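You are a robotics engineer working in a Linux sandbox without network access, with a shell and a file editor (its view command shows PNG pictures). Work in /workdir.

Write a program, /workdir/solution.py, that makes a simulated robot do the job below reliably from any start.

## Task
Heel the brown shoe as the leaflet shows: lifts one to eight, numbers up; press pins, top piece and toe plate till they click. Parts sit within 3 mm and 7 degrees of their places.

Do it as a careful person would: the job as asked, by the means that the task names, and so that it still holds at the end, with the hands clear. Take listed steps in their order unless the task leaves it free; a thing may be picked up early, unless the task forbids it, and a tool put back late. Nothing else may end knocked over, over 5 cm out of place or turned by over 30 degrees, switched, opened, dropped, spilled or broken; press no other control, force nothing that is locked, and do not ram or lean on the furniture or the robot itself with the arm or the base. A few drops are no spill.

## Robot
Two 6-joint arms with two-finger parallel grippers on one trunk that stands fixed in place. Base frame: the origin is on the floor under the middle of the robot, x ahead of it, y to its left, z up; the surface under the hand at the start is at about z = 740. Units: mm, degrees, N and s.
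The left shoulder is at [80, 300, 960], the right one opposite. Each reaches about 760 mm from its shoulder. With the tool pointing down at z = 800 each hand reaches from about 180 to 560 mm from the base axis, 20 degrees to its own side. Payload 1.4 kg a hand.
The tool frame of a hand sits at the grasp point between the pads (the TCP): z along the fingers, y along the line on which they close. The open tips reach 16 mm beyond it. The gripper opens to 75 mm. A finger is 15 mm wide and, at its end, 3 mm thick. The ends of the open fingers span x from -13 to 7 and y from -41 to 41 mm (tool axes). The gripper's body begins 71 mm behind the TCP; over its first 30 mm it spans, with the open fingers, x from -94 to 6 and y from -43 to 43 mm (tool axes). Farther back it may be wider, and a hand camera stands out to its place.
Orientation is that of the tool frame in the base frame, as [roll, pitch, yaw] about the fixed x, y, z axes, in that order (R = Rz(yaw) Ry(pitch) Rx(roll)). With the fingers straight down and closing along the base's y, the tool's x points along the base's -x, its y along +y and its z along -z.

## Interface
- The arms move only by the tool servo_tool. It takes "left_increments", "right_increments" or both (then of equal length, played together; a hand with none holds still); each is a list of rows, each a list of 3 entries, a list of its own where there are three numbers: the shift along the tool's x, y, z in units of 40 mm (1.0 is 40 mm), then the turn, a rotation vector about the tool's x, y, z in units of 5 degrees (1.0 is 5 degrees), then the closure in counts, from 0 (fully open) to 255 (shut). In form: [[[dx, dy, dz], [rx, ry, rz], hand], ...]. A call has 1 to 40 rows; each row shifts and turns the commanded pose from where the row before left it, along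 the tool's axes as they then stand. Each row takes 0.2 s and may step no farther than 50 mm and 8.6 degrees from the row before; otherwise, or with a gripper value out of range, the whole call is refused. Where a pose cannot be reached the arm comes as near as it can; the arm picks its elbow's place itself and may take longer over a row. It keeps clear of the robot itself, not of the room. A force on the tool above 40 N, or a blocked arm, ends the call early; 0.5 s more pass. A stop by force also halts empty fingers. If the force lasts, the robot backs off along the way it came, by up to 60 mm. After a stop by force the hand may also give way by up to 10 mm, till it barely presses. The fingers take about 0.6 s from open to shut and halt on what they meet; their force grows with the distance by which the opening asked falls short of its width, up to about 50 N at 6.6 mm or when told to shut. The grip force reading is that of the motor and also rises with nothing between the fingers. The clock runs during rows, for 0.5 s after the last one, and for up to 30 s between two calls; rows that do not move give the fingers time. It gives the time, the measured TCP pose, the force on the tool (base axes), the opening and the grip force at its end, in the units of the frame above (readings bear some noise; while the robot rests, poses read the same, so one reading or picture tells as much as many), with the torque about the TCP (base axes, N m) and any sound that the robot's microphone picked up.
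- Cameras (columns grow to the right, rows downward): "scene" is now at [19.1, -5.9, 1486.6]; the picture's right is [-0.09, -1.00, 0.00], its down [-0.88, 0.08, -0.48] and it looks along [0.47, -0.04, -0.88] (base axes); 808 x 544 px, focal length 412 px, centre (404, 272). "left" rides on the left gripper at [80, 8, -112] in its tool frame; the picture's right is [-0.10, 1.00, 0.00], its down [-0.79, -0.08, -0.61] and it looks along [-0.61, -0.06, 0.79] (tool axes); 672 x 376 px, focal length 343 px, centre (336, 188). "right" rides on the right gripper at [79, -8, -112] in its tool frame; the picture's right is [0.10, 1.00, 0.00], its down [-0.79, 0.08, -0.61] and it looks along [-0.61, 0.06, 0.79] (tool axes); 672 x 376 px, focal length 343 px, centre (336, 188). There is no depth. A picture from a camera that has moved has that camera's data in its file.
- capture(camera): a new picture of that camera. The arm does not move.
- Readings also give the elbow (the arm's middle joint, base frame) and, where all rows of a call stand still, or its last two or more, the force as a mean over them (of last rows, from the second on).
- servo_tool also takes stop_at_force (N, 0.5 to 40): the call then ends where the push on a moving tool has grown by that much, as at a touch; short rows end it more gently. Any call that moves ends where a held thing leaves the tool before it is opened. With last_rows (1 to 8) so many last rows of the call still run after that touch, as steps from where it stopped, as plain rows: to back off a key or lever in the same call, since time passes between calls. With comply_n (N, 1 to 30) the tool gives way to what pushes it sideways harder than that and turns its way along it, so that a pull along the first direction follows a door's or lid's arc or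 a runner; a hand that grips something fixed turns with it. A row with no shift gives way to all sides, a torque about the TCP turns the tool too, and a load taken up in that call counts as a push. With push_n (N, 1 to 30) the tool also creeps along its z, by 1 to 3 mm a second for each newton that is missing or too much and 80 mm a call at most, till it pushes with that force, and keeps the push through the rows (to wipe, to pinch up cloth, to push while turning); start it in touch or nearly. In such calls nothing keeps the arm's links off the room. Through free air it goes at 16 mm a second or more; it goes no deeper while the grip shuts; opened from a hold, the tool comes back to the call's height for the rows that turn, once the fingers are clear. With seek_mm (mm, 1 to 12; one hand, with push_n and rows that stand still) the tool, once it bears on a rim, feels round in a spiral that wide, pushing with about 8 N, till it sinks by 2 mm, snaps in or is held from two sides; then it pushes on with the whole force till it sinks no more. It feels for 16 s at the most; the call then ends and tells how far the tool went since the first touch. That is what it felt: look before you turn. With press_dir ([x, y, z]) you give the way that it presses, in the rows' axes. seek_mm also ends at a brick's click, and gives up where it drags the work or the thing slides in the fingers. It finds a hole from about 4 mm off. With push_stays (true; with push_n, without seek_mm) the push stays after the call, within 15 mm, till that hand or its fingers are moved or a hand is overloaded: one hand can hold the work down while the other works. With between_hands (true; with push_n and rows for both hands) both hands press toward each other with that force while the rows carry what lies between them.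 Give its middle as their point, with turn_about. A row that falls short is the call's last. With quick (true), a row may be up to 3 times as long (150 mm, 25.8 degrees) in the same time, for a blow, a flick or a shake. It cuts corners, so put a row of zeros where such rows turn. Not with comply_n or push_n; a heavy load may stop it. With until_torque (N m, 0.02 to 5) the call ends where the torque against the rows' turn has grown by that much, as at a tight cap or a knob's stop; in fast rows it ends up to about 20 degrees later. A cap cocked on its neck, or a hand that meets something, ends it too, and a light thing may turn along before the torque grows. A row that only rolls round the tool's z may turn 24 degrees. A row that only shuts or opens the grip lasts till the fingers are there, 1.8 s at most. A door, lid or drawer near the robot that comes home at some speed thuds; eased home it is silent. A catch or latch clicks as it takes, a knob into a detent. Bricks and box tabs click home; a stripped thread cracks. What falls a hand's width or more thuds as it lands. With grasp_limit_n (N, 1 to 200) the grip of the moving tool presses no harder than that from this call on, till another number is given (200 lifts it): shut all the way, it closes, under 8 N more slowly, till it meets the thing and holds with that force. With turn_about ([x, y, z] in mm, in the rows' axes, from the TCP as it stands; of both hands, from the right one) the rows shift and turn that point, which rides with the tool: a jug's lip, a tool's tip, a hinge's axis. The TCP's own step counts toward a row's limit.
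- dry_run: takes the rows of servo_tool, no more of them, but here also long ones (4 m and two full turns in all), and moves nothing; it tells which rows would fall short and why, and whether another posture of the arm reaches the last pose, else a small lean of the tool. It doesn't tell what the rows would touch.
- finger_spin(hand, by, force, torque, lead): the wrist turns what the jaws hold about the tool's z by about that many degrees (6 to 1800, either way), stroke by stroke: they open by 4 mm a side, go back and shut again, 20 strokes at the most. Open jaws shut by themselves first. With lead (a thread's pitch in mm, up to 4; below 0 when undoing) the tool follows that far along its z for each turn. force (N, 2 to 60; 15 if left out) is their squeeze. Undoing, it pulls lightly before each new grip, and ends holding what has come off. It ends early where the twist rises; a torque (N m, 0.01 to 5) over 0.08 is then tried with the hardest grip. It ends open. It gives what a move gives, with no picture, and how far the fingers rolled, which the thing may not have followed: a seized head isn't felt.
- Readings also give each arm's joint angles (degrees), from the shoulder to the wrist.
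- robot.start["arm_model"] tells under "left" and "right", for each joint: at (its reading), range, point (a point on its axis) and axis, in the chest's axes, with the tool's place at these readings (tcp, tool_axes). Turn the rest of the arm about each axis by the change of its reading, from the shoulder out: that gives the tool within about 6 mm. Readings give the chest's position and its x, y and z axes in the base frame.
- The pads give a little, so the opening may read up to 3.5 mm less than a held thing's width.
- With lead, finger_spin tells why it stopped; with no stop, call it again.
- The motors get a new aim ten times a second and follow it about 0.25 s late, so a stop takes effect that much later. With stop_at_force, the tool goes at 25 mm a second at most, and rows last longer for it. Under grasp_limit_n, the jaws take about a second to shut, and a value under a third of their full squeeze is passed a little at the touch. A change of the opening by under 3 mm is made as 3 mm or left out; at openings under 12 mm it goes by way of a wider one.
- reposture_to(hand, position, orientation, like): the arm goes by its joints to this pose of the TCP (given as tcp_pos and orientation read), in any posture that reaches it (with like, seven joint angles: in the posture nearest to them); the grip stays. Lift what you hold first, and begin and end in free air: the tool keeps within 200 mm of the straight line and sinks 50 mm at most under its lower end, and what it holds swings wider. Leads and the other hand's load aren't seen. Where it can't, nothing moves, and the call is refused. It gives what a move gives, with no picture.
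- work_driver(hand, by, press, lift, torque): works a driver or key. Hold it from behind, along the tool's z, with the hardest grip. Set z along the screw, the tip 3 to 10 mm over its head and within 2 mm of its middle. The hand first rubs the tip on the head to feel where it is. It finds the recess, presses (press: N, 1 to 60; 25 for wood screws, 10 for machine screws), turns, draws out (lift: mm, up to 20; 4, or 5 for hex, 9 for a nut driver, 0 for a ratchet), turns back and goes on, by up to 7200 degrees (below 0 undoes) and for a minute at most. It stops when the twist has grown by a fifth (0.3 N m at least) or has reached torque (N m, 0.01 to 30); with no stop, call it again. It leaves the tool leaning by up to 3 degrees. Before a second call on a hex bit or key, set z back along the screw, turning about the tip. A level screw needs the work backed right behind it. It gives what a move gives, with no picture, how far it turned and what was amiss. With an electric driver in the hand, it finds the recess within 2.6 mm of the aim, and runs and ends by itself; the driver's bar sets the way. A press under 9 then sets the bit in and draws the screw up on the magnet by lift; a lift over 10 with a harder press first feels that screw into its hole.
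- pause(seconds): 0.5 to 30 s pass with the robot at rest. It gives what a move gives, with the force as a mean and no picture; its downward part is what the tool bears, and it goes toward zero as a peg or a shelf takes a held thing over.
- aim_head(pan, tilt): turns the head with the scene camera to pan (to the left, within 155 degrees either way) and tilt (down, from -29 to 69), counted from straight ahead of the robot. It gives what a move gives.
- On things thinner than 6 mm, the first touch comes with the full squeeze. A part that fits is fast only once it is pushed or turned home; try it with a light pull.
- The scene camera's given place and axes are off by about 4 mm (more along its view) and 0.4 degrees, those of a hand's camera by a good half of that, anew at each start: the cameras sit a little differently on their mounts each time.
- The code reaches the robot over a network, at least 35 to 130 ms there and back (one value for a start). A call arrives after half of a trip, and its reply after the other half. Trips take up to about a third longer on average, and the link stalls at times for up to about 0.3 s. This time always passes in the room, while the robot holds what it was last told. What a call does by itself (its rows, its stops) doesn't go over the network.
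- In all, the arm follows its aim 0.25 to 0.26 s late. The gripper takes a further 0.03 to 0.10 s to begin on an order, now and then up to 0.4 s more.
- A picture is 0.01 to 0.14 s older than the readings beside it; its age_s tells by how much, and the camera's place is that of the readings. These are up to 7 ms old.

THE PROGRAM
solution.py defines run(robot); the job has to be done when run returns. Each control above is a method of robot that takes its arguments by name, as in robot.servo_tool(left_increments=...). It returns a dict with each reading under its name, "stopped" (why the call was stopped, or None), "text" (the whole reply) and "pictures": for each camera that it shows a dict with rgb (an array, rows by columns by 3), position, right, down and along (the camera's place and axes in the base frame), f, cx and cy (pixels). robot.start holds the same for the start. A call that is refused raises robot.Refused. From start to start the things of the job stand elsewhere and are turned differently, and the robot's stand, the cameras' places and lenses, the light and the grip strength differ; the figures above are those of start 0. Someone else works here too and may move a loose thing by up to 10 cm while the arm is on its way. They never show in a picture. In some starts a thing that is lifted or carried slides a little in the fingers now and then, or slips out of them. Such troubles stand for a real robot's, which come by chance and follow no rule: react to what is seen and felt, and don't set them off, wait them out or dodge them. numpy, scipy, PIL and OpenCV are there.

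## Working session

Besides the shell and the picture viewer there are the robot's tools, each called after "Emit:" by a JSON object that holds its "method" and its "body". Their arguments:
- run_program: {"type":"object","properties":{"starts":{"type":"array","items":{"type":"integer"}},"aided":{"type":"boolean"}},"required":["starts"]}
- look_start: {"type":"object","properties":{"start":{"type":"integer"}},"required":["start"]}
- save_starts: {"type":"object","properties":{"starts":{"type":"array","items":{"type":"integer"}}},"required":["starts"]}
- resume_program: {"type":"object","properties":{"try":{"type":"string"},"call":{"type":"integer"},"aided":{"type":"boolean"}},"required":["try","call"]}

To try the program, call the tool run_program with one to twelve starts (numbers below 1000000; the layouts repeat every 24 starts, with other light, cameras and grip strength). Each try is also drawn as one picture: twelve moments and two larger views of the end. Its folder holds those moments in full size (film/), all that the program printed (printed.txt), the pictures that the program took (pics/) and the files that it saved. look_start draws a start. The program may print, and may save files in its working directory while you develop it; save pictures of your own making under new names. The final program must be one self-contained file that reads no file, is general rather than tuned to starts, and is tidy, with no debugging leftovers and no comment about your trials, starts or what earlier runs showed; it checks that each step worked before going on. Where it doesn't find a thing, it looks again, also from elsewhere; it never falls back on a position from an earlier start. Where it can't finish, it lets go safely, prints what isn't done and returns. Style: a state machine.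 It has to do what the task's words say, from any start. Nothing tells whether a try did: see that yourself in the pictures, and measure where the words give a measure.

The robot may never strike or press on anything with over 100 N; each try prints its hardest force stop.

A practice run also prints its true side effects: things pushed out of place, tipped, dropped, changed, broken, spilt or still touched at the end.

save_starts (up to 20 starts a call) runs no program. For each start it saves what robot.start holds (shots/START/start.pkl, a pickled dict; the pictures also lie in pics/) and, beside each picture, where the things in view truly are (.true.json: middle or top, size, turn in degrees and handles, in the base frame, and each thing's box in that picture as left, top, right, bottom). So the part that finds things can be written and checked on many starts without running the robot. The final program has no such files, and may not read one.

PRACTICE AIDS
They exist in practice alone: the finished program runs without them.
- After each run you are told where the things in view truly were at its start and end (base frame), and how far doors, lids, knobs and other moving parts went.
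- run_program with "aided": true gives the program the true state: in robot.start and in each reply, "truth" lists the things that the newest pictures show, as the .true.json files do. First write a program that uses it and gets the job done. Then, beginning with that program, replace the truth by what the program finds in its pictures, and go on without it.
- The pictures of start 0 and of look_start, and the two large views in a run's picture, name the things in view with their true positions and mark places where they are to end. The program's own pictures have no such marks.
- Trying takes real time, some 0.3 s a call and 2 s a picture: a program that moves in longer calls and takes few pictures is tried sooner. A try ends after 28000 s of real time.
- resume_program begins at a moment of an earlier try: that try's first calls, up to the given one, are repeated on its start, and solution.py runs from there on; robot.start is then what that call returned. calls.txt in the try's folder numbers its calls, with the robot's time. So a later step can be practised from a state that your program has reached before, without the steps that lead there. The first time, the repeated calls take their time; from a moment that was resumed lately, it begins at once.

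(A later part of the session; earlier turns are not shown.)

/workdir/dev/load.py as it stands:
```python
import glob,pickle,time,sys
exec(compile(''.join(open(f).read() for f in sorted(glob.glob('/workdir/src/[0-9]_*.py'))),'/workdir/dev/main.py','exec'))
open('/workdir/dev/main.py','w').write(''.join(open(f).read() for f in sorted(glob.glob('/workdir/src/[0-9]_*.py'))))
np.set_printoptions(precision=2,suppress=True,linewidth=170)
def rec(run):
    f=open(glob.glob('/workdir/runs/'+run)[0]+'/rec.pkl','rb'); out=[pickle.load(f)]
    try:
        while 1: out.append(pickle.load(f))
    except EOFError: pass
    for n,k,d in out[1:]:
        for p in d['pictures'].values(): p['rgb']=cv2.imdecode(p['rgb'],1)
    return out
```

```bash
cd /workdir && cat src/5_*.py src/6_*.py
```

```text
# ---------------------------------------------------------------- moving an arm

class Setback(Exception):
    """A step did not work out."""


class Missing(Setback):
    """A thing is not where it was expected."""

    def __init__(self, thing):
        super().__init__(f"the {thing.name} is not where it was expected")
        self.thing = thing


def raised(frame, height):
    return shift(z=height) @ frame


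def hand_pose(point, yaw, tilt):
    """The tool's pose with the fingertips at the point, leaning forward by tilt toward yaw."""
    return shift(*point) @ spin(z=yaw) @ spin(y=180 - tilt) @ shift(*-FINGERTIP)


class Arm(Hand):
    """Moves a hand whose joints are soft and stick: far, finely, and with a given force."""
    STIFFNESS = np.array([80, 80, 80, 10, 10, 10]) * RAD  # N m for each degree
    STICKING = np.array([0.3, 0.9, -0.9, 0.6, 0.45, 0.45])  # lead at which a joint breaks loose
    DROOP = np.array([0, 0.15, 0.22, 0, 0, 0])
    SHAKE = (2, -1.8, 1.6, -1.45, 1.3, -1.15, 1, -0.85, 0)
    SHOULDER = np.eye(6)[1]

    def __init__(self, robot, knowledge, side):
        super().__init__(knowledge, robot.start, side)
        self.robot = robot
        self.aim, self.aim_angles = self.reading, self.angles
        self.wrist_lead = 8.5  # the robot takes a wrist that lags much more as blocked
        self.closure = 0
        self.clicks = 0
        self.outward = np.sign(self.chain.points[0][1])

    def comfort(self, angles):
        """Degrees to spare before a joint's limit or a stretched elbow."""
        if angles is None:
            return -np.inf
        low, high = self.chain.limits.T
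        return min((angles - low).min(), (high - angles).min(), angles[2] - 32)

    def facing(self, frame):
        """The yaw at which the hand points from its shoulder to that place."""
        return heading(frame[:3, 3] - self.chain.points[0])

    def send(self, frames, **options):
        """Aims at the poses in turn; tells whether all of them were played."""
        rows = []
        for frame in frames:
            count = int(np.ceil(max(np.linalg.norm(step_between(self.aim, frame).reshape(2, 3), axis=1) / (48, 8.4))))
            for left in range(max(count, 1), 0, -1):
                change = step_between(self.aim, frame) / left
                change = np.r_[change[:3].round(1), change[3:].round(2)]  # as fine as the robot takes it
                rows.append([(change[:3] / 40).tolist(), (change[3:] / 5).tolist(), self.closure])
                self.aim = self.aim @ step(change)
        for first in range(0, len(rows), 40):
            reply = self.robot.servo_tool(**{self.name + "_increments": rows[first:first + 40]}, **options)
            self.read(reply)
            self.clicks += sum(str(reply.get("heard")).count(sound) for sound in ("snap", "click"))
            if reply["stopped"] or "out of reach" in reply["text"]:
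                self.aim, self.aim_angles = self.reading, self.angles
                return False
        return True

    def play(self, path, **options):
        self.aim_angles = path[-1]
        if not self.send([self.chain.forward(angles)[0] for angles in path], **options):
            raise Setback("the arm was stopped")

    def line(self, start, end, pace=38):
        """Joint angles from start to end, about pace millimetres of the tool apart."""
        change = step_between(self.chain.forward(start)[0], self.chain.forward(end)[0]).reshape(2, 3)
        count = int(max(np.linalg.norm(change, axis=1) * (1, 5)) / pace) + 1
        return list(np.linspace(start, end, count + 1)[1:])

    def settle(self, goal, shaken=range(6), by_way_of=()):
        """Brings the joints to the goal. A fading shake frees those named from their friction."""
        way = np.zeros(6) if len(by_way_of) else goal - self.angles
        shaken = np.isin(range(6), shaken)
        aim = goal - self.DROOP + np.where(shaken, 0, 0.9 * np.abs(self.STICKING) * np.sign(way))
        self.play([*by_way_of] + [aim - way * max(0, 0.7 - 0.25 * index) + self.STICKING * shaken * size
                                  for index, size in enumerate(self.SHAKE)])

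    def approach(self, goal, spot, leeway, rounds=3):
        """Brings the spot (a frame on the tool) to the goal, with as few joints as will do it."""
        for _ in range(rounds):
            frame, slopes = self.estimate()
            miss = step_between(frame @ spot, goal) / leeway
            if np.abs(miss).max() < 1:
                return
            slopes = adjoint(inverse(frame @ spot)) @ slopes[:, self.offsets] / np.array(leeway)[:, None]
            for joints in ([3, 4, 5], [2, 3, 4, 5], [1, 2, 3, 4, 5], [0, 2, 3, 4, 5], [0, 1, 2, 3, 4, 5]):
                part = slopes[:, joints]
                change = np.linalg.solve(part.T @ part + 0.003 * np.eye(len(joints)), part.T @ miss)
                if np.abs(miss - part @ change).max() < 0.6:
                    break
            angles = self.angles.copy()
            angles[joints] += change
            self.settle(angles, [j for j in joints if j != 1 or abs(angles[1] - self.angles[1]) < 0.6])

    def swung(self, frame, height):
        """Where a frame on the hand gets to when the shoulder alone raises it by that height."""
        motion = adjoint(inverse(frame)) @ self.estimate()[1][:, self.offsets] @ self.SHOULDER
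        return frame @ step(motion * height / (frame[2, :3] @ motion[:3]))

    def swing(self, height):
        """Raises or lowers the hand gently by its shoulder alone, which keeps it true sideways.
        Gives the height that is still missing, as when something is in the way."""
        lever = 7 * self.levers(self.angles)[1]
        way, aim = np.sign(height / lever), self.angles - self.DROOP
        goal, lead = self.angles[1] + height / lever, self.STICKING[1]
        for _ in range(3):
            aim[1] = goal - self.DROOP[1] + way * lead
            self.play([aim - self.SHOULDER * (goal - self.angles[1]) * share for share in (0.6, 0.3, 0)])
            missing = way * (goal - self.angles[1])
            if missing < 0.12 or lead > 1.5:
                break
            lead += missing
        return missing * abs(lever)

    def bear(self, force):
        """Lets the fingertips push down with that force, slanted outward if the wrist needs relief."""
        frame, slopes = self.estimate()
        leads = (adjoint(shift(*-carry(frame, FINGERTIP))) @ slopes[:, self.offsets])[:3] / RAD / 1000 / self.STIFFNESS
        down, outward = -force * UP @ leads, turn(UP * self.facing(frame))[:, 0] @ leads
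        lead = down - outward * max(down[3] - self.wrist_lead, 0) / outward[3]
        self.play(self.line(self.aim_angles, self.angles - self.DROOP + lead, 15))

    def push(self, most):
        """Pushes down harder and harder, up to that force, and eases off. Tells whether it clicked."""
        before, start = self.clicks, self.frame
        try:
            for force in range(4, most + 1, 4):
                clicked = self.clicks > before
                self.bear(force)
                if clicked or np.linalg.norm((self.frame - start)[:2, 3]) > 6 + 0.35 * force:
                    break
            self.bear(force / 3)
        except Setback:
            self.wrist_lead *= 0.8
        self.bear(0)
        return self.clicks > before

    def grip(self, opening, **options):
        self.closure = int(round(255 * (1 - np.clip(opening / 75, 0, 1))))
        self.play([self.aim_angles], **options)


# ---------------------------------------------------------------- getting about and looking

class Bench:
    """Both arms over the board: free ways for them, and looking for things."""
    BODY = np.array([*itertools.product((-95, -45, 7), (-44, 0, 44), (-71, -100)),
                     *itertools.product((-74, -14), (-30, 30), (-140, -180)),
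                     *itertools.product((65, 98), (-25, 25), (-95, -125))], float)
    FINGER_BACKS = [(x, 24, z) for x, z in ((7, -56), (-20, -56), (-45, -56), (-70, -70), (-94, -85))]
    CLEAR = 20.0
    # Where the left hand looks from (x, y, z, yaw, tilt); the right one mirrors it.
    FIRST_VIEWS = [(430, 200, 960, -10, 5), (300, 50, 950, 0, 0), (440, 90, 980, -15, 10)]
    MORE_VIEWS = [(400, 20, 1010, -10, 10), (480, 120, 1000, -25, 20), (330, 230, 960, 0, 0), (240, 120, 940, 0, 0)]

    def __init__(self, robot):
        self.robot = robot
        self.world = World()
        self.things, self.shoe, self.block = self.world.things, self.world.shoe, self.world.block
        self.pins = [self.things[name] for name in PINS]
        self.arms = [Arm(robot, self.world.room, side) for side in ("left", "right")]
        self.parked = set()
        self.extent = dict.fromkeys(self.arms, 0)

    def load(self, arm):
        return next((thing for thing in self.things.values() if thing.parent is arm), None)

    def bulk(self, opening):
        """Points on the hand, without the fingers' ends."""
        return np.vstack([self.BODY, *both_fingers(self.FINGER_BACKS, opening)])

    def room_for(self, points):
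        """A function that tells how far these points of the tool, at a pose, are from all obstacles."""
        ways = np.array([turn(UP * angle)[:, 0] for angle in range(0, 360, 15)] + [UP])
        obstacles = [] if self.shoe.frame is None else [carry(self.shoe.frame, self.shoe.shape.outline + 9 * UP)]
        obstacles += [carry(pin.frame, pin.shape.corners) for pin in self.pins if pin.parent is self.block]
        extents = [(obstacle @ ways.T).max(0) for obstacle in obstacles]

        def room(frame):
            along = carry(frame, points) @ ways.T
            return min([along[:, -1].min() - BOARD_Z - 17, *((along - extent).max(1).min() for extent in extents)])
        return room

    def way_out(self, arm, angles, room):
        """Joint angles that lead straight up from the given ones until the hand is clear."""
        path, frame = [angles], arm.estimate(angles)[0]
        while room(frame) < self.CLEAR + 5 and len(path) < 16:
            higher = arm.angles_for(raised(frame, 15))
            if arm.comfort(higher) < 2:
                higher = path[-1] - 2 * arm.SHOULDER
            path.append(higher)
            frame = arm.estimate(higher)[0]
        return path

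    def route(self, arm, goal):
        """Joint angles that lead over all obstacles to the goal angles."""
        load = self.load(arm)
        room = self.room_for(np.vstack([self.bulk(arm.opening), *both_fingers(FINGER_HULL, arm.opening),
                                        carry(load.local, load.shape.corners) if load else FINGERTIP]))
        out, back = self.way_out(arm, arm.angles, room), self.way_out(arm, goal, room)

        @functools.cache
        def free(start, end):
            return all(room(arm.estimate(angles)[0]) > self.CLEAR for angles in arm.line(np.array(start), np.array(end), 20))

        bends = [np.array([0, -back_by, fold * back_by, 0, 0, 0])
                 for back_by in (0, 6, 12, 18, 25, 33) for fold in (0, 0.6)]
        for first, second in sorted(itertools.product(bends[1:], repeat=2), key=lambda pair: np.abs(pair).sum()):
            stops = [out[-1], out[-1] + first, back[-1] + second, back[-1]]
            legs = [(start, end) for start, end in zip(stops, stops[1:]) if np.any(start != end)]
            if all(free(tuple(start), tuple(end)) for start, end in legs):
                return out[1:] + [angles for leg in legs for angles in arm.line(*leg)] + back[::-1]
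        raise Setback("there is no free way for the hand")

    def park(self, arm):
        """Draws the arm back to its side, but not beyond the things, where furniture may stand."""
        if arm not in self.parked:
            home = hand_pose((290, arm.outward * np.clip(self.extent[arm] - 40, 200, 350), 960), 0, 10)
            arm.play(self.route(arm, arm.angles_for(home)))
            self.parked.add(arm)

    def travel(self, arm, goal, exactly=False):
        """Takes the tool to the goal pose, with the other arm out of the way."""
        angles = arm.angles_for(goal)
        if arm.comfort(angles) < 1:
            raise Setback("the place is out of reach")
        for other in self.arms:
            if other is not arm:
                self.park(other)
        self.parked.discard(arm)
        if exactly:
            arm.settle(angles, by_way_of=self.route(arm, angles))
        else:
            arm.play(self.route(arm, angles))

    def picture(self, arm):
        arm.drift()
        return Picture(self.robot.capture(camera=arm.name)["pictures"][arm.name])

    def expect(self, arm, *things):
        """Takes a picture and learns from it. The things named have to be about where they were."""
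        load = self.load(arm)
        if load:
            load.loosen([0.15, 0.15, 0.15, 0.4, 0.4, 0.4])
        picture = self.picture(arm)
        seen = self.world.track_all(arm, picture)
        for thing in things:
            if thing not in seen and not self.world.follow(arm, picture, thing):
                raise Missing(thing)

    def viewpoint(self, arm, point, yaw, tilt=0):
        """A pose with the fingertips at the point, tilted no more than the reach demands."""
        poses = (hand_pose(point, yaw, more) for more in range(tilt, 56, 4))
        return next((frame for frame in poses if arm.comfort(arm.angles_for(frame)) > 5), None)

    def view_of(self, arm, point, distance, yaw=0):
        """A pose from which the camera sees the point beyond the fingertips, at that distance."""
        spot = shift(*-carry(arm.camera.local, distance * unit(np.array([0, -0.22, 1]))))
        poses = (pose(hand_pose(point, yaw, tilt)[:3, :3], point) @ spot for tilt in range(4, 56, 4))
        return next((frame for frame in poses if arm.comfort(arm.angles_for(frame)) > 10), None)

    def study(self, arm, picture):
        """Learns from the picture and searches it for all flat things whose places are not known."""
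        self.world.track(arm, picture, arm)
        self.world.track_all(arm, picture)
        self.world.discover(arm, picture, list(self.things.values()))

    def scan(self, arm, point, yaw=0, tilt=0):
        frame = self.viewpoint(arm, point, yaw, tilt)
        if frame is not None:
            self.travel(arm, frame)
            self.study(arm, self.picture(arm))

    def rise(self):
        """Studies the first pictures and lifts both hands from where they stand."""
        for arm in self.arms:
            self.study(arm, Picture(self.robot.start["pictures"][arm.name]))
            self.extent[arm] = max((arm.outward * thing.frame[1, 3] for thing in self.world.known()), default=0)
            higher = self.viewpoint(arm, carry(arm.frame, FINGERTIP) + (-30, 0, 90), 0)
            arm.play(arm.line(arm.angles, arm.angles_for(higher)))

    def sweep(self, views, wanted=()):
        """Looks over the board from those views with each hand, or until all wanted things are found."""
        for arm in self.arms[::-1]:
            for x, y, z, yaw, tilt in views:
                if not (wanted and all(thing.parent for thing in wanted)):
                    self.scan(arm, (x, arm.outward * y, z), arm.outward * yaw, tilt)

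    def search(self, thing):
        """Looks for a thing around the place where it was last seen, then everywhere."""
        if thing.frame is not None:
            x, y = (thing.frame @ shift(*thing.shape.middle))[:2, 3]
            arm = max(self.arms, key=lambda arm: arm.outward * y)
            for ahead, aside, z in ((-50, 0, 960), (-120, -70, 960), (10, -50, 980)):
                if not thing.parent:
                    out = min(arm.outward * y + aside, max(self.extent[arm], 250))
                    self.scan(arm, (x + ahead, arm.outward * out, z))
        self.sweep(self.FIRST_VIEWS + self.MORE_VIEWS, [thing])
        if not thing.parent:
            raise Setback(f"the {thing.name} is nowhere to be seen")
```

```bash
cd /workdir && cat src/7_*.py
```

```text
# ---------------------------------------------------------------- choosing an arm and a grip

class Seat(NamedTuple):
    """Where a part belongs, and how far above that it begins to engage."""
    frame: np.ndarray
    entry: float = 0.0


PIN_TOP = PIN_LENGTH - PIN_DEPTH
STACK_TOP = len(LIFTS) * LIFT_THICKNESS
SEATS = {  # on the shoe, in the leaflet's order
    **{name: Seat(shift(x, 0, -PIN_DEPTH), PIN_DEPTH) for name, x in zip(PINS, (-HOLE_X, HOLE_X))},
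    **{name: Seat(shift(z=(below + 1) * LIFT_THICKNESS), PIN_TOP - below * LIFT_THICKNESS)
       for below, name in enumerate(LIFTS)},
    "top piece": Seat(shift(z=STACK_TOP + TOP_THICKNESS), PIN_TOP - STACK_TOP),
    "toe plate": Seat(shift(*TOE + PLATE_THICKNESS * UP), PEG_LENGTH)}


class Plan(NamedTuple):
    """Which arm takes a part, with which pose of the tool on the part, and where it puts it."""
    arm: Arm
    grasp: np.ndarray
    base: Body
    seat: Seat


def opening_for(part):
    return 22 if part.name in PINS else min(part.shape.size[0] + 13, 75)


def grasps(arm, part):
    """Poses of the tool on the part, each with its tilt. Flat parts are held by their two ends."""
    if part.name in PINS:
        point, yaws = 36 * UP, [arm.facing(part.frame) - heading(part.frame[:3, 0])]
    else:
        point, yaws = part.shape.middle - UP * min(part.shape.thickness - 2, 2.8), (-90, 90)
    return [(hand_pose(point, yaw, tilt), tilt) for yaw in yaws for tilt in range(14, 47, 4)]


def strain(arm, frame, height, room=None):
    """How awkward it is to work at that pose and up to that height above it; infinite if it can't be."""
    gap = room(frame) if room else np.inf
    comfort = min(arm.comfort(arm.angles_for(raised(frame, rise))) for rise in (0, height))
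    return np.inf if gap < 4 or comfort < 5 else 3 * max(16 - comfort, 0) + 1.5 * max(18 - gap, 0)


def make_plan(bench, part):
    """The easiest way to the part's seat, or else to the pin block, where the other arm takes over."""
    seat = SEATS[part.name]
    room = bench.room_for(bench.bulk(opening_for(part)))
    home = bench.shoe.frame @ seat.frame
    plans = []
    for arm in bench.arms:
        for grasp, tilt in grasps(arm, part):
            cost = abs(tilt - 22) * (1 if part.name in LIFTS else 2) + strain(arm, part.frame @ grasp, 40, room)
            if cost == np.inf:
                continue
            goals = [(0, bench.shoe, seat)]
            if part.name in PINS:
                yaw = arm.facing(home) - heading((home @ grasp)[:3, 2])
                goals = [(0, bench.shoe, seat._replace(frame=seat.frame @ spin(z=yaw)))]
            else:
                square = heading(home[:3, 0]) - heading(bench.block.frame[:3, 0])
                goals += [(45 + abs(yaw), bench.block, Seat(shift(z=part.shape.thickness) @ spin(z=square + yaw)
                                                            @ shift(*-part.shape.middle)))
                          for yaw in (0, 40, -40, 80, -80)]
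            plans += [(cost + detour + strain(arm, base.frame @ goal.frame @ grasp, goal.entry + 25, room),
                       Plan(arm, grasp, base, goal)) for detour, base, goal in goals]
    cost, plan = min(plans, key=lambda entry: entry[0], default=(np.inf, None))
    if cost == np.inf:
        raise Setback(f"the {part.name} is out of reach")
    return plan


def pressing_pose(bench, part):
    """The arm that presses best on the part with its fingertips, and its tool's pose on the part."""
    choices = []
    for arm in bench.arms:
        yaw = -90 if part.name in LIFTS else arm.facing(part.frame) - heading(part.frame[:3, 0])
        for tilt in range(10, 47, 3):
            touch = hand_pose(FINGERTIP_RADIUS * UP, yaw, tilt)
            choices.append((3 * tilt + strain(arm, levelled(part.frame) @ touch, 20), arm, touch))
    return min(choices, key=lambda choice: choice[0])[1:]


# ---------------------------------------------------------------- the job

class State(enum.Enum):
    SURVEY = enum.auto()
    CHOOSE = enum.auto()
    LOCATE = enum.auto()
    PICK = enum.auto()
    OFFER = enum.auto()
    SLIDE = enum.auto()
    PUSH = enum.auto()
    RELEASE = enum.auto()
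    CHECK = enum.auto()
    PRESS = enum.auto()
    RECOVER = enum.auto()
    LEAVE = enum.auto()
    END = enum.auto()


class Job:
    """The state machine. Each state is a method that gives the next state or raises a Setback."""
    MOST_SETBACKS = 10

    def __init__(self, robot):
        self.bench = Bench(robot)
        self.to_do = [self.bench.things[name] for name in SEATS]
        self.clicked = set()
        self.part = self.plan = self.arm = self.setback = None
        self.setbacks = self.presses = 0

    def run(self, state=State.SURVEY):
        while state is not State.END:
            try:
                state = getattr(self, state.name.lower())()
            except Setback as setback:
                self.setback, self.setbacks = setback, self.setbacks + 1
                state = State.RECOVER if self.setbacks <= self.MOST_SETBACKS else State.LEAVE

    def survey(self):
        self.bench.rise()
        self.bench.sweep(Bench.FIRST_VIEWS)
        return State.CHOOSE

    def choose(self):
        if not self.to_do:
            return State.LEAVE
        self.part = self.to_do[0]
        return State.LOCATE

    def locate(self):
        bench, part = self.bench, self.part
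        if not bench.shoe.parent:
            bench.search(bench.shoe)
        if not bench.block.parent:
            bench.search(bench.block)
        for pin, x in zip(bench.pins, (-BLOCK_HOLE_X, BLOCK_HOLE_X)):
            if pin.frame is None:
                pin.put(bench.block, shift(x, 0, -BLOCK_HEIGHT), [0.3, 0.3, 0.3, 1, 1, 0])
                pin.shape.sunk = BLOCK_HEIGHT
        if not part.parent:
            bench.search(part)
        if part.parent is bench.shoe:
            return State.CHECK
        return State.OFFER if part.parent is self.arm else State.PICK

    def pick(self):
        bench, part = self.bench, self.part
        self.plan = make_plan(bench, part)
        arm, grasp = self.arm, _ = self.plan[:2]
        tip = shift(*FINGERTIP)
        arm.grip(opening_for(part))
        bench.travel(arm, raised(part.frame @ grasp, 35 if part.name in PINS else 24), exactly=True)
        bench.expect(arm, part)
        underside = part.frame[2, 3] - np.ptp(part.shape.corners[:, 2])
        stands_free = part.name in PINS or (abs(underside - BOARD_Z - REST_HEIGHT) < 4 and not self.setbacks)
        height = self.line_up(lambda: (part.frame @ grasp @ tip, tip), [part],
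                              [1.2, 1.5, 1.0, 1.5, 3, 2.5], 0 if stands_free else 8)
        if not stands_free:
            arm.swing(-height - 1)
        arm.grip(0, grasp_limit_n=200 if part.name in (*PINS, "top piece") else 20)
        if not self.holds():
            raise Missing(part)
        if part.name in PINS:
            part.loosen([0.3, 0.3, 0.1, 1.5, 1.5, 0])
            bench.expect(arm)
            part.hand_to(arm, [0.4, 0.4, 0.3, 1, 1, 0])
            part.shape.sunk = 0
        else:
            part.hand_to(arm, [3, 1, 1.2, 3, 2, 4])
            squared_by_jaws = Match(inverse(grasp), np.diag(np.square([0.3, 20, 20, 30, 1.5, 0.7])))
            bench.world.room.learn(arm, part, squared_by_jaws)
        return State.OFFER

    def offer(self):
        """Brings the part over its place and lets it begin to engage."""
        bench, part, (arm, _, base, seat) = self.bench, self.part, self.plan

        def aim():
            return base.frame @ raised(seat.frame, seat.entry), inverse(arm.frame) @ part.frame

        goal, spot = aim()
        bench.travel(arm, raised(goal, 22) @ inverse(spot), exactly=True)
        bench.expect(arm, part, base)
        leeway = [0.7, 0.7, 2.5, 1.5, 1.5, 8 if part.name in PINS else 1.5] if seat.entry else [3, 2, 3, 3, 2, 4]
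        height = self.line_up(aim, [part, base], leeway, 6)
        if arm.swing(-height - min(seat.entry, 7)) > (6 if part.name == "top piece" or not seat.entry else 4.3):
            raise Setback(f"the {part.name} did not go on")
        if base is bench.block or part.name == "toe plate":
            return State.RELEASE
        return State.SLIDE if part.name in LIFTS else State.PUSH

    def slide(self):
        """Takes a lift down the pins."""
        arm = self.arm
        goal = self.bench.shoe.frame @ raised(self.plan.seat.frame, 2) @ inverse(self.part.frame) @ arm.frame
        if arm.frame[2, 3] - goal[2, 3] > 4:
            arm.play(arm.line(arm.aim_angles, arm.angles_for(goal), 8))
        return State.RELEASE

    def push(self):
        """Presses the held part home."""
        if not self.arm.push(28):
            raise Setback(f"the {self.part.name} did not click")
        self.clicked.add(self.part)
        return State.RELEASE

    def release(self):
        bench, part, (arm, _, base, seat) = self.bench, self.part, self.plan
        arm.grip(min(arm.opening + 11, 75))
        if part.name in PINS:
            part.put(base, seat.frame, [0.2, 0.2, 0.5, 0.7, 0.7, 0])
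            part.shape.sunk = PIN_DEPTH
        elif base is bench.shoe:
            part.put(base, seat.frame, [0.4, 0.4, 2, 2, 2, 1.5])
        else:
            part.put(bench.world.room, base.frame @ seat.frame, [3, 3, 1, 0.5, 0.5, 4])
        bench.shoe.loosen([1, 1, 0, 0, 0, 0.5])
        return State.CHECK if base is bench.shoe else State.PICK

    def check(self):
        """Looks whether the part sits in its place."""
        bench, part, arm = self.bench, self.part, self.arm
        home = bench.shoe.frame @ SEATS[part.name].frame
        bench.travel(arm, bench.view_of(arm, (*home[:2, 3], bench.shoe.frame[2, 3] + 22), 205))
        bench.expect(arm, bench.shoe, part)
        miss = step_between(bench.shoe.frame @ SEATS[part.name].frame, part.frame)
        flush = part.name in PINS or (miss[2] < 1.5 and lean_of(step(miss)) < 3)
        if not flush or part.name not in LIFTS and part not in self.clicked:
            return State.PRESS
        if part.name == "top piece" and not self.presses:
            return State.PRESS
        if part.name in LIFTS:
            bench.world.buried.update(bench.things[name] for name in LIFTS[:LIFTS.index(part.name)])
            for pin in bench.pins:
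                pin.shape.sunk += LIFT_THICKNESS
        self.to_do.remove(part)
        self.setbacks = self.presses = 0
        return State.CHOOSE

    def press(self):
        """Presses a flat part home with the fingertips; on a lift they straddle the pins."""
        bench, part = self.bench, self.part
        self.presses += 1
        if self.presses > 3:
            raise Setback(f"the {part.name} does not go home")
        arm, touch = self.arm, _ = pressing_pose(bench, part)
        tip = shift(*FINGERTIP)
        arm.grip(34 if part.name in LIFTS else 0)
        bench.travel(arm, raised(levelled(part.frame) @ touch, 20), exactly=True)
        bench.expect(arm, bench.shoe, part)
        height = self.line_up(lambda: (levelled(part.frame) @ touch @ tip, tip), [part], [1.5, 1.5, 2, 3, 4, 5], 6)
        arm.swing(-height - 1)
        if arm.push(8 if part.name in LIFTS else 20 if part in self.clicked else 28):
            self.clicked.add(part)
        part.put(bench.shoe, SEATS[part.name].frame, [0.4, 0.4, 2, 2, 2, 1.5])
        bench.shoe.loosen([1, 1, 0, 0, 0, 0.5])
        return State.CHECK

    def recover(self):
        arm, part = self.arm, self.part
        if isinstance(self.setback, Missing):
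            self.setback.thing.forget()
        if part.parent is arm and not self.holds():
            part.forget()
        if part.parent is not arm:
            arm.grip(opening_for(part))
        arm.swing(12)
        return State.LOCATE

    def leave(self):
        for arm in self.bench.arms:
            self.bench.park(arm)
        if self.to_do:
            print(f"Stopped: {self.setback}. Not done: {', '.join(part.name for part in self.to_do)}.")
        return State.END

    def holds(self):
        return -3.6 < self.arm.opening - self.part.shape.size[0] < 2

    def line_up(self, aim, watched, leeway, gap):
        """Brings a frame on the hand to that gap over its goal, as the pictures show both.
        aim gives the goal and the frame. The result is the gap that was reached."""
        arm, leeway = self.arm, np.array(leeway)
        for patience in np.linspace(1.1, 1.8, 6):
            goal, spot = aim()
            arm.approach(arm.swung(goal, gap), spot, leeway)
            self.bench.expect(arm, *watched)
            goal, spot = aim()
            height = (arm.frame @ spot - goal)[2, 3]
            miss = step_between(goal, raised(arm.swung(arm.frame @ spot, -height), height - gap))
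            if (np.abs(miss) < patience * leeway).all():
                return height
        raise Setback("the hand does not come to rest in its place")


def run(robot):
    Job(robot).run()
```

```bash
cd /workdir && cat dev/tail.py; echo ------; cat dev/exp1.py; echo ------; cat dev/resume.py; echo -----; cat dev/build.sh dev/sum.sh dev/lg.sh dev/ed.py
```

```text
# ======== development harness
import pickle as _pk, time as _tm, traceback as _tb, os as _os
np.set_printoptions(precision=2, suppress=True, linewidth=200)
class _Log:
    f=None; calls=0; pics=0; truth={}; clock=0; replies=[]; t0=_tm.time()
def say(*a): print('[%d %.0f]'%(_Log.calls,_Log.clock),*a,file=_Log.f,flush=True)
class _Robot:
    def __init__(s,r): s.r=r; s.start=r.start; s.Refused=r.Refused
    def __getattr__(s,name):
        def call(**kw):
            _Log.calls+=1
            d=getattr(s.r,name)(**kw); _Log.clock=d.get('clock',_Log.clock)
            if d.get('truth'): _Log.truth={t['name']:t for t in d['truth']}; _Log.pins=[t for t in d['truth'] if 'pin' in t['name']]
            e=dict(d); e['pictures']={k:{**v,'rgb':cv2.imencode('.png',np.asarray(v['rgb']))[1]} for k,v in d.get('pictures',{}).items()}
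            _pk.dump((name,kw,e),_Log.rec); _Log.rec.flush()
            odd={k:v for k,v in d.items() if not k.startswith(('left_','right_','chest','clock','text','pictures','truth','head','taken','stops so','stopped in')) and 'joints allow' not in k and v is not None}
            if odd: say('!!',name,odd)
            return d
        return call
def _overlay(world,hand,picture,tag=''):
    im=cv2.resize(np.clip(picture.colours[...,::-1],0,255).astype(np.uint8),None,fx=2,fy=2,interpolation=cv2.INTER_CUBIC)
    for t in world.known():
        for u in picture.outline(t.shape,inverse(hand.camera.frame)@t.frame,world.hidden(hand,picture,t))[0]:
            cv2.circle(im,tuple(int(round(x*2+.5)) for x in u),0,(0,255,0),-1)
    cv2.putText(im,'%d %s'%(_Log.calls,tag),(5,570),0,.8,(0,255,255),2); cv2.imwrite('o%03d.jpg'%_Log.calls,im,[1,92])
def _wrap(cls,name,after):
    old=getattr(cls,name)
    def new(s,*a,**k):
        r=old(s,*a,**k); after(s,r,*a,**k); return r
    setattr(cls,name,new)
_notes=[]
def _m(s,m,hand,picture,body):
    if m and body is not hand: _notes.append((body,m.share,m.seen,step_between(inverse(hand.camera.frame)@body.frame,m.frame)))
_wrap(World,'match',_m)
def _ta(s,r,hand,picture,*a,**k):
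    say('look',hand.name[0],' '.join('%s%s:%.2f/%.2f%s'%('' if b in r else '~',b.name.replace('lift ','L'),a,c,d.round(1) if b is getattr(_Log,'part',None) or b is s.shoe else '') for b,a,c,d in _notes)); _notes.clear()
    _overlay(s,hand,picture)
    if _Log.truth:
        def err(t):
            w=_true(t)
            if w is None or not t.parent: return None
            c=carry(t.frame,t.shape.middle-(UP*0 if t.name in PINS else UP*t.shape.thickness/2))
            return c-w['centre']
        top=[t for t in s.known() if t.parent is s.shoe or t is getattr(_Log,'part',None)]
        say('  est-true',' '.join('%s%s'%(t.name,err(t).round(1)) for t in top if err(t) is not None),'true',[(_true(t)['centre'],_true(t)['yaw'],_true(t)['tilt']) for t in top if t is getattr(_Log,'part',None) and _true(t)])
def _true(t):
    if t.name in LIFTS: return _Log.truth.get('number %s heel lift'%'one two three four five six seven eight'.split()[LIFTS.index(t.name)])
    if t.name in PINS:
        c=[w for w in _Log.pins if t.parent and np.linalg.norm(carry(t.frame,t.shape.middle)-w['centre'])<9]; return c[0] if c else None
    return _Log.truth.get({'top piece':'rubber top piece'}.get(t.name,t.name))
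_wrap(World,'track_all',_ta)
_wrap(World,'discover',lambda s,r,*a,**k:_notes.clear())
_wrap(World,'verify',lambda s,r,h,p,t,*a:r and say('found',t.name,t.frame[:3,3],'%.1f'%heading(t.frame[:3,0])))
_wrap(Arm,'settle',lambda s,r,goal,shaken=range(6),**k:say('  settle',list(shaken),s.angles.round(),'dq',s.angles-goal,'dp',s.chain.forward(s.angles)[0][:3,3]-s.chain.forward(goal)[0][:3,3]))
_run=run
import io as _io
def _dump(job,tag):
    class P(_pk.Pickler):
        def persistent_id(s,o):
            if isinstance(o,_Robot): return 'robot'
            if isinstance(o,Missing): return ('missing',o.thing.name)
            if isinstance(o,type) and globals().get(o.__name__) is o: return o.__name__
    b=_io.BytesIO(); P(b).dump(job); _pk.dump((_Log.calls,tag,b.getvalue()),_Log.states); _Log.states.flush()
def _load(data,robot):
    class U(_pk.Unpickler):
        def persistent_load(s,i): return robot if i=='robot' else i if isinstance(i,tuple) else globals()[i]
    job=U(_io.BytesIO(data)).load()
    if isinstance(job.setback,tuple): job.setback=Missing(job.bench.things[job.setback[1]])
    for n,t in job.bench.things.items():
        if n in PINS: SHAPES[n].sunk=t.shape.sunk
        t.shape=SHAPES[n]
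    _Log.job=job
    return job
_wrap(Bench,'picture',lambda s,r,arm:_dump(_Log.job,'picture'))
def run(robot):
    _Log.f=open('log.txt','w'); _Log.rec=open('rec.pkl','wb'); _pk.dump(dict(robot.start),_Log.rec)
    _Log.states=open('states.pkl','wb')
    try:
        if '_RESUME' in globals():
            import zlib,base64
            A,tag,data,_Log.calls=_RESUME[min(_RESUME,key=lambda c:abs(c-robot.start['clock']))]
            job=_load(zlib.decompress(base64.b64decode(data)),_Robot(robot))
            for a in job.bench.arms: a.aim=np.array(A.get(a.name,a.aim))
            if 'experiment' in globals(): _Log.part=job.part; experiment(job)
            else: job.run(State[tag.upper()])
        else: _run(_Robot(robot))
    except Exception: say(_tb.format_exc()); print(_tb.format_exc()[-500:])
    say('real time %.0f'%(_tm.time()-_Log.t0))

def _state(name):
    old=getattr(Job,name)
    def new(s):
        _Log.part=s.part; _Log.job=s; _dump(s,name)
        if name not in('choose','locate'): say('==',name.upper(),s.part and s.part.name, s.setback if name=='recover' else '')
        try: r=old(s)
        except Setback as e: say('XX',name,s.part and s.part.name,e); raise
        if name=='pick': say('opening',s.arm.opening)
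        if name=='check': say('sits',s.part.name,step_between(s.bench.shoe.frame@SEATS[s.part.name].frame,s.part.frame))
        if name=='offer': say('inhand',step_between(inverse(s.plan.grasp),inverse(s.arm.frame)@s.part.frame))
        return r
    setattr(Job,name,new)
for _s in State:
    if hasattr(Job,_s.name.lower()): _state(_s.name.lower())
_mp=make_plan
def make_plan(bench,part):
    p=_mp(bench,part); T=part.frame@p.grasp; say('plan',part.name,p.arm.name,'tilt %.0f yaw %.0f'%(180-lean_of(T),heading(T[:3,1])-90),'z %.1f'%part.frame[2,3],'to',p.base.name,p.arm.angles_for(T).round(),p.arm.angles_for(p.base.frame@p.seat.frame@p.grasp).round()); return p
def _where(s):
    j=_Log.job
    return step_between(j.plan.base.frame@j.plan.seat.frame,j.part.frame) if j.part.parent is s else carry(inverse(j.part.frame)@s.frame,FINGERTIP) if j.part.parent else ''
_wrap(Arm,'swing',lambda s,r,h:say('swing %.1f missing %.1f'%(h,r),_where(s),s.force))
_wrap(Arm,'bear',lambda s,r,f:say('  bear %.0f'%f,_where(s),s.force))
_wrap(Job,'line_up',lambda s,r,aim,*a:say('lined up',step_between(aim()[0],s.arm.swung(s.arm.frame@aim()[1],-r)),'%.1f'%r))
_wrap(World,'follow',lambda s,r,h,p,b:(say('follow',b.name,r,['%.2f/%.2f %s'%(a,c,d.round(1)) for _,a,c,d in _notes]),_notes.clear()))
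------
def scour(self, ahead, aside, strokes):
    frame, slopes = self.estimate()
    axes=pose(turn(UP*(heading(frame[:3,1])-90)), carry(frame, FINGERTIP))
    motion = (adjoint(inverse(axes)) @ slopes[:, self.offsets])[:3]
    ways=np.zeros((6,3)); ways[[1,3,4]]=np.linalg.inv(motion[:,[1,3,4]]); start=self.aim_angles; s=''
    for k in range(strokes):
        goal=start+ways@(ahead*(k+1)/strokes, aside*(-1)**k*(k<strokes-1),0)
        self.play([(self.aim_angles+goal)/2,goal]); s+=' %.1f,%.1f,%.1f |'%tuple(_where(self)[:3])
    say('scour',s)
def dip(self,height):
    lever = 7 * self.levers(self.angles)[1]
    aim=self.angles-self.DROOP; move=height/lever+np.sign(height/lever)*self.STICKING[1]
    self.play([aim+self.SHOULDER*move*s for s in (.5,.75,1)]); say('dip',height,_where(self),self.force,'lead',self.aim_angles-self.angles)
def experiment(s):
    global _where
    bench, part, (arm, _, base, seat) = s.bench, s.part, s.plan; L8=bench.things['lift 8']
    _where=lambda a:step_between(levelled(L8.frame)@shift(z=8),part.frame)
    def look(tag):
        L8.loosen([.7,.7,0,0,0,1.5]); bench.expect(arm,L8); say(tag,_where(arm),'L8',step_between(base.frame,L8.frame)[[0,1,5]],_true(L8)['centre'],_true(L8)['yaw'],_true(part)['centre'])
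    for k,off in enumerate([(0,-1.2),(0,-0.2),(0,-2.2),(1,-1.2),(-1,-1.2)]):
        def aim(): return levelled(L8.frame)@shift(*off,12.5), inverse(arm.frame) @ part.frame
        if k==0:
            goal, spot = aim()
            bench.travel(arm, raised(goal, 22) @ inverse(spot), exactly=True)
        look('look0')
        try: h=s.line_up(aim,[part,base],[.4,.5,4,2.5,1.5,1],7)
        except Setback: say('no rest'); h=_where(arm)[2]-4.5
        dip(arm,-h-6); look('touch')
        arm.bear(6); arm.bear(2); look('borne')
        arm.swing(10)
    r=bench.arms[1]
    arm.play(bench.route(arm,arm.angles_for(hand_pose((400,100,1050),-30,40))))
    arm.play(arm.line(arm.angles,arm.angles_for(hand_pose((420,40,1100),-70,88))))
    r.play(r.line(r.angles,r.angles_for(hand_pose((400,-110,1050),70,70))))
    cv2.imwrite('under.png',bench.robot.capture(camera='right')['pictures']['right']['rgb'][...,::-1])
------
import sys,pickle,glob,zlib,base64,os
def states(run):
    f=open(glob.glob('/workdir/runs/'+run)[0]+'/states.pkl','rb')
    try:
        while 1: yield pickle.load(f)
    except EOFError: pass
if __name__=='__main__':
    # resume.py [exp.py] run:call[:state] ...
    os.system('sh /workdir/dev/build.sh'); out={}; o=open('/workdir/solution.py','a')
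    for a in sys.argv[1:]:
        if a.endswith('.py'): o.write('\n'+open(a).read()); continue
        run,call,*st=a.split(':')
        c,tag,b=[s for s in states(run) if s[0]==int(call) and s[1]!='picture' and (not st or s[1]==st[0])][0]
        clock=float(open('/workdir/runs/%s/calls.txt'%run).read().split('\n%d '%c)[1].split()[0])
        from d1 import aims
        A={k:a.tolist() for i,k,h,a,d,kw in aims(run) if i<=c} if run<'015' else {}
        out[clock]=(A,tag,base64.b64encode(zlib.compress(b)),c); print(run,c,tag,clock)
    o.write('\n_RESUME=%r\n'%out)
-----
cd /workdir; cat src/[0-9]_*.py dev/tail.py > solution.py
for d in /workdir/runs/$1*; do echo "--- $(basename $d) snaps $(grep -c "'snap" $d/log.txt) $(tail -1 $d/log.txt)"; grep -E "XX|!!|Error|follow" $d/log.txt | grep -v "{'heard': 'snap'}" | sed -e 's/  */ /g; s/\[ /[/g; s/ \]/]/g; s/; the commanded pose is now the measured one//' | cut -c1-${3:-130} | head -${2:-7}; done
# lg.sh run from to [width] [exclude]
awk -v a=$2 -v b=$3 '{n=substr($1,2)+0; if(n>=a&&n<=b)print}' /workdir/runs/$1/log.txt | grep -vE "${5:-zzz}" | grep -v "{'stops so far': [0-9]*}" | sed -e 's/  */ /g; s/\[ /[/g; s/ \]/]/g' | cut -c1-${4:-170}
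import glob
def ed(n,*pairs):
    f=glob.glob(f'/workdir/src/{n}_*.py')[0] if isinstance(n,int) else '/workdir/'+n; s=open(f).read()
    for a,b in zip(pairs[::2],pairs[1::2]):
        if isinstance(a,tuple):
            i=s.index(a[0]); j=s.index(a[1],i+1) if a[1] else len(s); s=s[:i]+b+s[j:]
        else:
            assert a in s,('missing',a); s=s.replace(a,b)
    open(f,'w').write(s)
```

```bash
cd /workdir && cat dev/mock.py; echo -----; cat dev/off.py; echo ----; cat dev/ent.py; ls runs | tail -40; ls dev
```

```text
"""A crude stand-in for the robot: catches Python errors and planning failures before a real try."""
import sys,os,runpy
from load import *
class Mock:
    class Refused(Exception): pass
    def __init__(s,st,fault=None):
        S=pickle.load(open(f'/workdir/shots/{st}/start.pkl','rb')); s.S=S; s.fault=fault
        B={0:(455,-45),1:(405,55),2:(505,55),3:(505,5),4:(505,-45),6:(455,55),10:(455,-95),11:(455,105),12:(455,5),19:(505,-95)}[st]
        at=lambda x,y,z:shift(x+B[0]-455,y+B[1]+45,z)@spin(z=90)
        s.T={'shoe':at(500.2,16,871.8),'block':at(345,-87.5,764.8),'top piece':at(345,28,765.5),'toe plate':at(345,-190,761.6),'pin 1':at(345,-110,749),'pin 2':at(345,-65,749)}
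        for k,(x,y) in enumerate([(540,270),(425,-315),(425,165),(540,-420),(540,165),(425,270),(425,-420),(540,-315)],1): s.T[f'lift {k}']=at(x,y+23,762)
        s.H={k:Hand(Filter(),S,k) for k in('left','right')}; s.cmd={k:h.reading for k,h in s.H.items()}; s.pose=dict(s.cmd); s.open={k:75. for k in s.H}; s.held={k:None for k in s.H}; s.F={k:np.zeros(3) for k in s.H}
        s.t=0; s.n=0; s.np=0; s.done=set(); s.text=''; s.start={**S,**s.reply(),'pictures':{k:s.shot(k) for k in s.H}}
    def reply(s):
        d=dict(clock=s.t,stopped=None,text='',**({'heard':s.text} if s.text else {})); s.text=''
        from scipy.spatial.transform import Rotation as Rot
        for k,T in s.pose.items(): d.update({k+'_tcp_pos':T[:3,3],k+'_orientation':Rot.from_matrix(T[:3,:3]).as_euler('xyz',True),k+'_joint angles':np.insert(s.H[k].chain.solve(T),2,0),k+'_opening':s.open[k],k+'_force':s.F[k]})
        return d
    def pause(s,seconds): s.t+=seconds; return s.reply()
    def floor(s,p,name=None):
        l=carry(inverse(s.T['shoe']),p); n=sum(k in s.done for k in LIFTS)
        if name in PINS and abs(abs(l[0])-11)<2 and abs(l[1])<2: return 861.3
        if -22<l[0]<26 and abs(l[1])<22: return 871.8+4.5*n+7.5*('top piece' in s.done)
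        if -60<l[0]<52 and abs(l[1])<33: return 871.8
        if -233<l[0]<-100 and abs(l[1])<40: return 907.9+3.5*('toe plate' in s.done)
        l=carry(inverse(s.T['block']),p)
        return 764.8 if name not in PINS and abs(l[0])<42 and abs(l[1])<15 else 749
    def sunk(s,k,T):
        d=max(s.floor(p)-p[2]+3.8 for p in carry(T,np.vstack(both_fingers([FINGERTIP],s.open[k]))))
        if s.held[k]:
            n,L=s.held[k]; p=(T@L)[:3,3]; d=max(d,s.floor(p,n)-p[2]+getattr(SHAPES[n],'thickness',0))
        return d
    def drop(s,k):
        n=s.held[k][0]; s.held[k]=None; T=s.T[n]
        if n in PINS and T[2,2]<0: T=T@shift(z=51)@spin(x=180)
        z=s.floor(T[:3,3],n)
        if n in PINS and (T[2,3]>z+12 or lean_of(T)>20): s.T[n]=shift(T[0,3],T[1,3],751.5)@spin(z=heading(T[:3,2]))@spin(y=90); return
        T=levelled(T); T[2,3]=z+getattr(SHAPES[n],'thickness',0); s.T[n]=T
        if z>800: s.done.add(n)
    def servo_tool(s,**kw):
        s.n+=1; s.t+=.5
        for k in s.H:
            for d,r,g in kw.get(k+'_increments',[]):
                assert np.linalg.norm(d)<=1.25 and np.linalg.norm(r)<=1.72
                s.t+=.2; s.cmd[k]=s.cmd[k]@step(np.r_[np.array(d)*40,np.array(r)*5]); ch=s.H[k].chain; q=ch.solve(s.cmd[k])
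                if q is None or (q<ch.limits[:,0]).any() or (q>ch.limits[:,1]).any(): print('MOCK unreachable',s.n,q)
            if k+'_increments' not in kw: continue
            q0=ch.solve(s.pose[k]); e=q+Arm.DROOP-q0
            if len(kw[k+'_increments'])<9: e=np.sign(e)*np.maximum(abs(e)-abs(Arm.STICKING)*.9,0)
            deep=s.sunk(k,ch.forward(q0+e)[0])
            if s.sunk(k,s.pose[k])>-4: deep=s.sunk(k,s.pose[k])+s.pose[k][2,3]-ch.forward(q0+e)[0][2,3]
            s.F[k]=UP*max(0,deep)*.3
            if deep>0 and s.sunk(k,s.pose[k])>-9: s.pose[k]=raised(s.pose[k],s.sunk(k,s.pose[k]))
            else: s.pose[k]=raised(ch.forward(q0+e)[0],max(deep,0))
            if deep>40: s.text='snap'
            o=75*(1-g/255); T=s.pose[k]
            if s.held[k]: s.T[s.held[k][0]]=T@s.held[k][1]
            if s.held[k] and o>s.open[k]: s.drop(k)
            if not s.held[k]:
                was=s.open[k]; s.open[k]=o
                for n,O in s.T.items():
                    c=carry(inverse(T)@O,SHAPES[n].corners); l=carry(inverse(O)@T,FINGERTIP); C=SHAPES[n].corners
                    if n not in('shoe','block') and (l>C.min(0)-2).all() and (l<C.max(0)+2).all() and o<np.ptp(c[:,1])<was: s.held[k]=n,inverse(T)@O; s.open[k]=np.ptp(c[:,1])-.5; s.done.discard(n)
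            if s.fault: s.fault(s,k)
        return s.reply()
    def capture(s,camera): s.np+=1; return dict(pictures={camera:s.shot(camera)},stopped=None,text='')
    def shot(s,k):
        C=s.pose[k]@s.H[k].camera.local; V=inverse(C); im=np.full((752,1344,3),(140,125,95),np.uint8)
        def poly(T,P,col,hull=False):
            P=carry(V@T,P)
            if (P[:,2]<10).any(): P=P[P[:,2]>10]
            if len(P)<3: return
            u=((P[:,:2]/P[:,2:]*686.2+(671.5,375.5))*16).astype(np.int32); cv2.fillPoly(im,[cv2.convexHull(u) if hull else u],tuple(map(float,col)),8,4)
        for n,T in sorted(s.T.items(),key=lambda e:e[1][2,3]+(51*e[1][2,2] if e[0] in PINS else 0)):
            S=SHAPES[n]
            if n in PINS: poly(T,S.edges(inverse(V@T)[:3,3],343)[0],(105,95,90),True); continue
            col=np.array({'tan, drilled':(185,145,85),'black':(30,30,33),'grey':(130,130,135)}.get(S.face) or((130,65,40),(215,180,120))[S.face%2])
            poly(T,S.outline-UP*S.thickness,col*.6); poly(T,S.outline,col)
            for m,_ in S.marks: poly(T,m,(50,35,20))
            if n in LIFTS:
                for y,x in zip(*np.nonzero(NUMERALS[S.face-1])):
                    for c in NUMERAL_Y: poly(T,np.array([(.4,.4,0),(.4,-.4,0),(-.4,-.4,0),(-.4,.4,0)])+(5.5-x,y-7.5+c,0),((235,)*3,(50,40,30))[S.face%2])
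        for f in both_fingers([FINGER_LINES[1][1],FINGER_LINES[0][1],FINGER_LINES[0][0],*FINGER_LINES[2][:2],FINGER_LINES[3][1],(7,0,-70),(7,24,-70)],s.open[k]): poly(s.pose[k],f,(45,45,48))
        return dict(rgb=cv2.resize(im,(672,376),interpolation=cv2.INTER_AREA),f=343.1,cx=336,cy=188,position=C[:3,3],right=C[:3,0],down=C[:3,1],along=C[:3,2])
def go(st,fault=None):
    d=f'/tmp/mock{st}'; os.system(f'rm -rf {d}; mkdir -p {d}'); os.chdir(d); M=Mock(st,fault); t=time.time()
    runpy.run_path('/workdir/solution.py')['run'](M); print('mock',st,'done',len(M.done),'calls',M.n,'pics',M.np,'sim %.0f real %.0f'%(M.t,time.time()-t))
if __name__=='__main__':
    for a in sys.argv[1:]: go(int(a))
-----
"""offline: jobs and pictures of a run"""
import sys,io; sys.path.insert(0,'/workdir/dev')
import load
from load import *
from resume import states
def unpickle(data):
    class U(pickle.Unpickler):
        def persistent_load(s,i): return None if i=='robot' else i if isinstance(i,tuple) else getattr(load,i)
    return U(io.BytesIO(data)).load()
def pictures(run,want=lambda st,name:True):
    """call, state, job, arm, picture (job as before the picture)"""
    f=open('/workdir/runs/'+run+'/rec.pkl','rb'); R=[pickle.load(f)]
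    try:
        while 1: R.append(pickle.load(f))
    except EOFError: pass
    st=None; c0=None
    for c,tag,b in states(run):
        if c0 is None: c0=c
        if tag!='picture': st=tag; continue
        job=unpickle(b)
        if not want(st,job.part.name if job.part else '') or c-c0>=len(R): continue
        n,kw,d=R[c-c0]; shot=dict(d['pictures'][kw['camera']]); shot['rgb']=cv2.imdecode(shot['rgb'],1); job.truth=d.get('truth'); job.shot=shot
        yield c,st,job,job.bench.arms[kw['camera']=='right'],Picture(shot)
----
import sys,glob,re
# per offer: plan tilt, lined up error, swing result
for d in sorted(glob.glob('/workdir/runs/'+sys.argv[1]+'*')):
    print('---',d.split('/')[-1]); st=None; tilt=''; n=0
    for l in open(d+'/log.txt'):
        l=re.sub(' +',' ',l.strip()).replace('[ ','[').replace(' ]',']')
        m=re.match(r'\[(\d+) \d+\] (.*)',l)
        if not m: continue
        c,t=m.groups()
        if t.startswith('== '): st=t.split()[1]; part=' '.join(t.split()[2:4]); n=0
        if t.startswith('plan'): w=t.split(); tilt=w[3][0]+w[5]+' '+w[11]
        if t.startswith('look'): n+=1
        if st=='OFFER' and 'shoe' in tilt and (len(sys.argv)<3 or re.search(sys.argv[2],part)):
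            if t.startswith('swing'):
                v=[float(x) for x in re.findall(r'-?\d+\.\d*',t)]
                print(c,part.replace('lift ','L'),tilt.split()[0],'n%d'%n,'miss %.1f'%v[1],'xy %.1f %.1f z %.1f rz %.1f'%(v[2],v[3],v[4],v[7]),end=' | ')
        if 'thud' in t: print('THUD',end=' | ')
        if t.startswith('XX offer'): print('XX',end=' | ')
    print()
003_start0
004_start0
004_start14
005_start0
006_start0
007_start6
008_start6
009_start6
010_start0
010_start19
010_start6
011_start19
012_start19
013_start19
014_start1
014_start10
014_start11
014_start12
014_start19
014_start2
014_start3
014_start4
014_start6
015_start4
016_start2
017_start3
018_start4
019_start3
020_start3
a1.py
a10.py
a11.py
a2.py
a3.py
a4.py
a5.py
a6.py
a7.py
a8.py
a9.py
b1.py
b2.py
b3.py
b4.py
b5.pkl
b5.py
ba.py
base.py
build.sh
c1.py
c2.py
d1.py
d2.py
e1.py
e2.py
e3.py
ed.py
ent.py
exp1.py
f1.py
f2.py
f3.py
f4.py
g1.py
kin.py
kin_only.py
lg.sh
load.py
main.py
mk2.py
mock.py
off.py
plot.py
resume.py
sba.py
sh.py
show.py
sum.sh
tail.py
vis0.py
x1.py
x2.py
```

View /workdir/runs/020_start3/under.png

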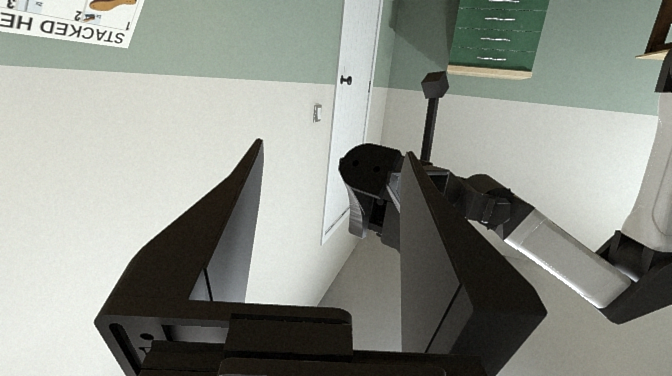

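```bash
cd /workdir && python -c "
import cv2,numpy as np
im=cv2.imread('runs/020_start3/under.png')[125:215,325:425].astype(np.float32)/255
im=np.clip(im*4,0,1)**0.7
cv2.imwrite('v/s.png',cv2.resize((im*255).astype(np.uint8),None,fx=8,fy=8,interpolation=cv2.INTER_CUBIC))"
```

```text
(no output)
```

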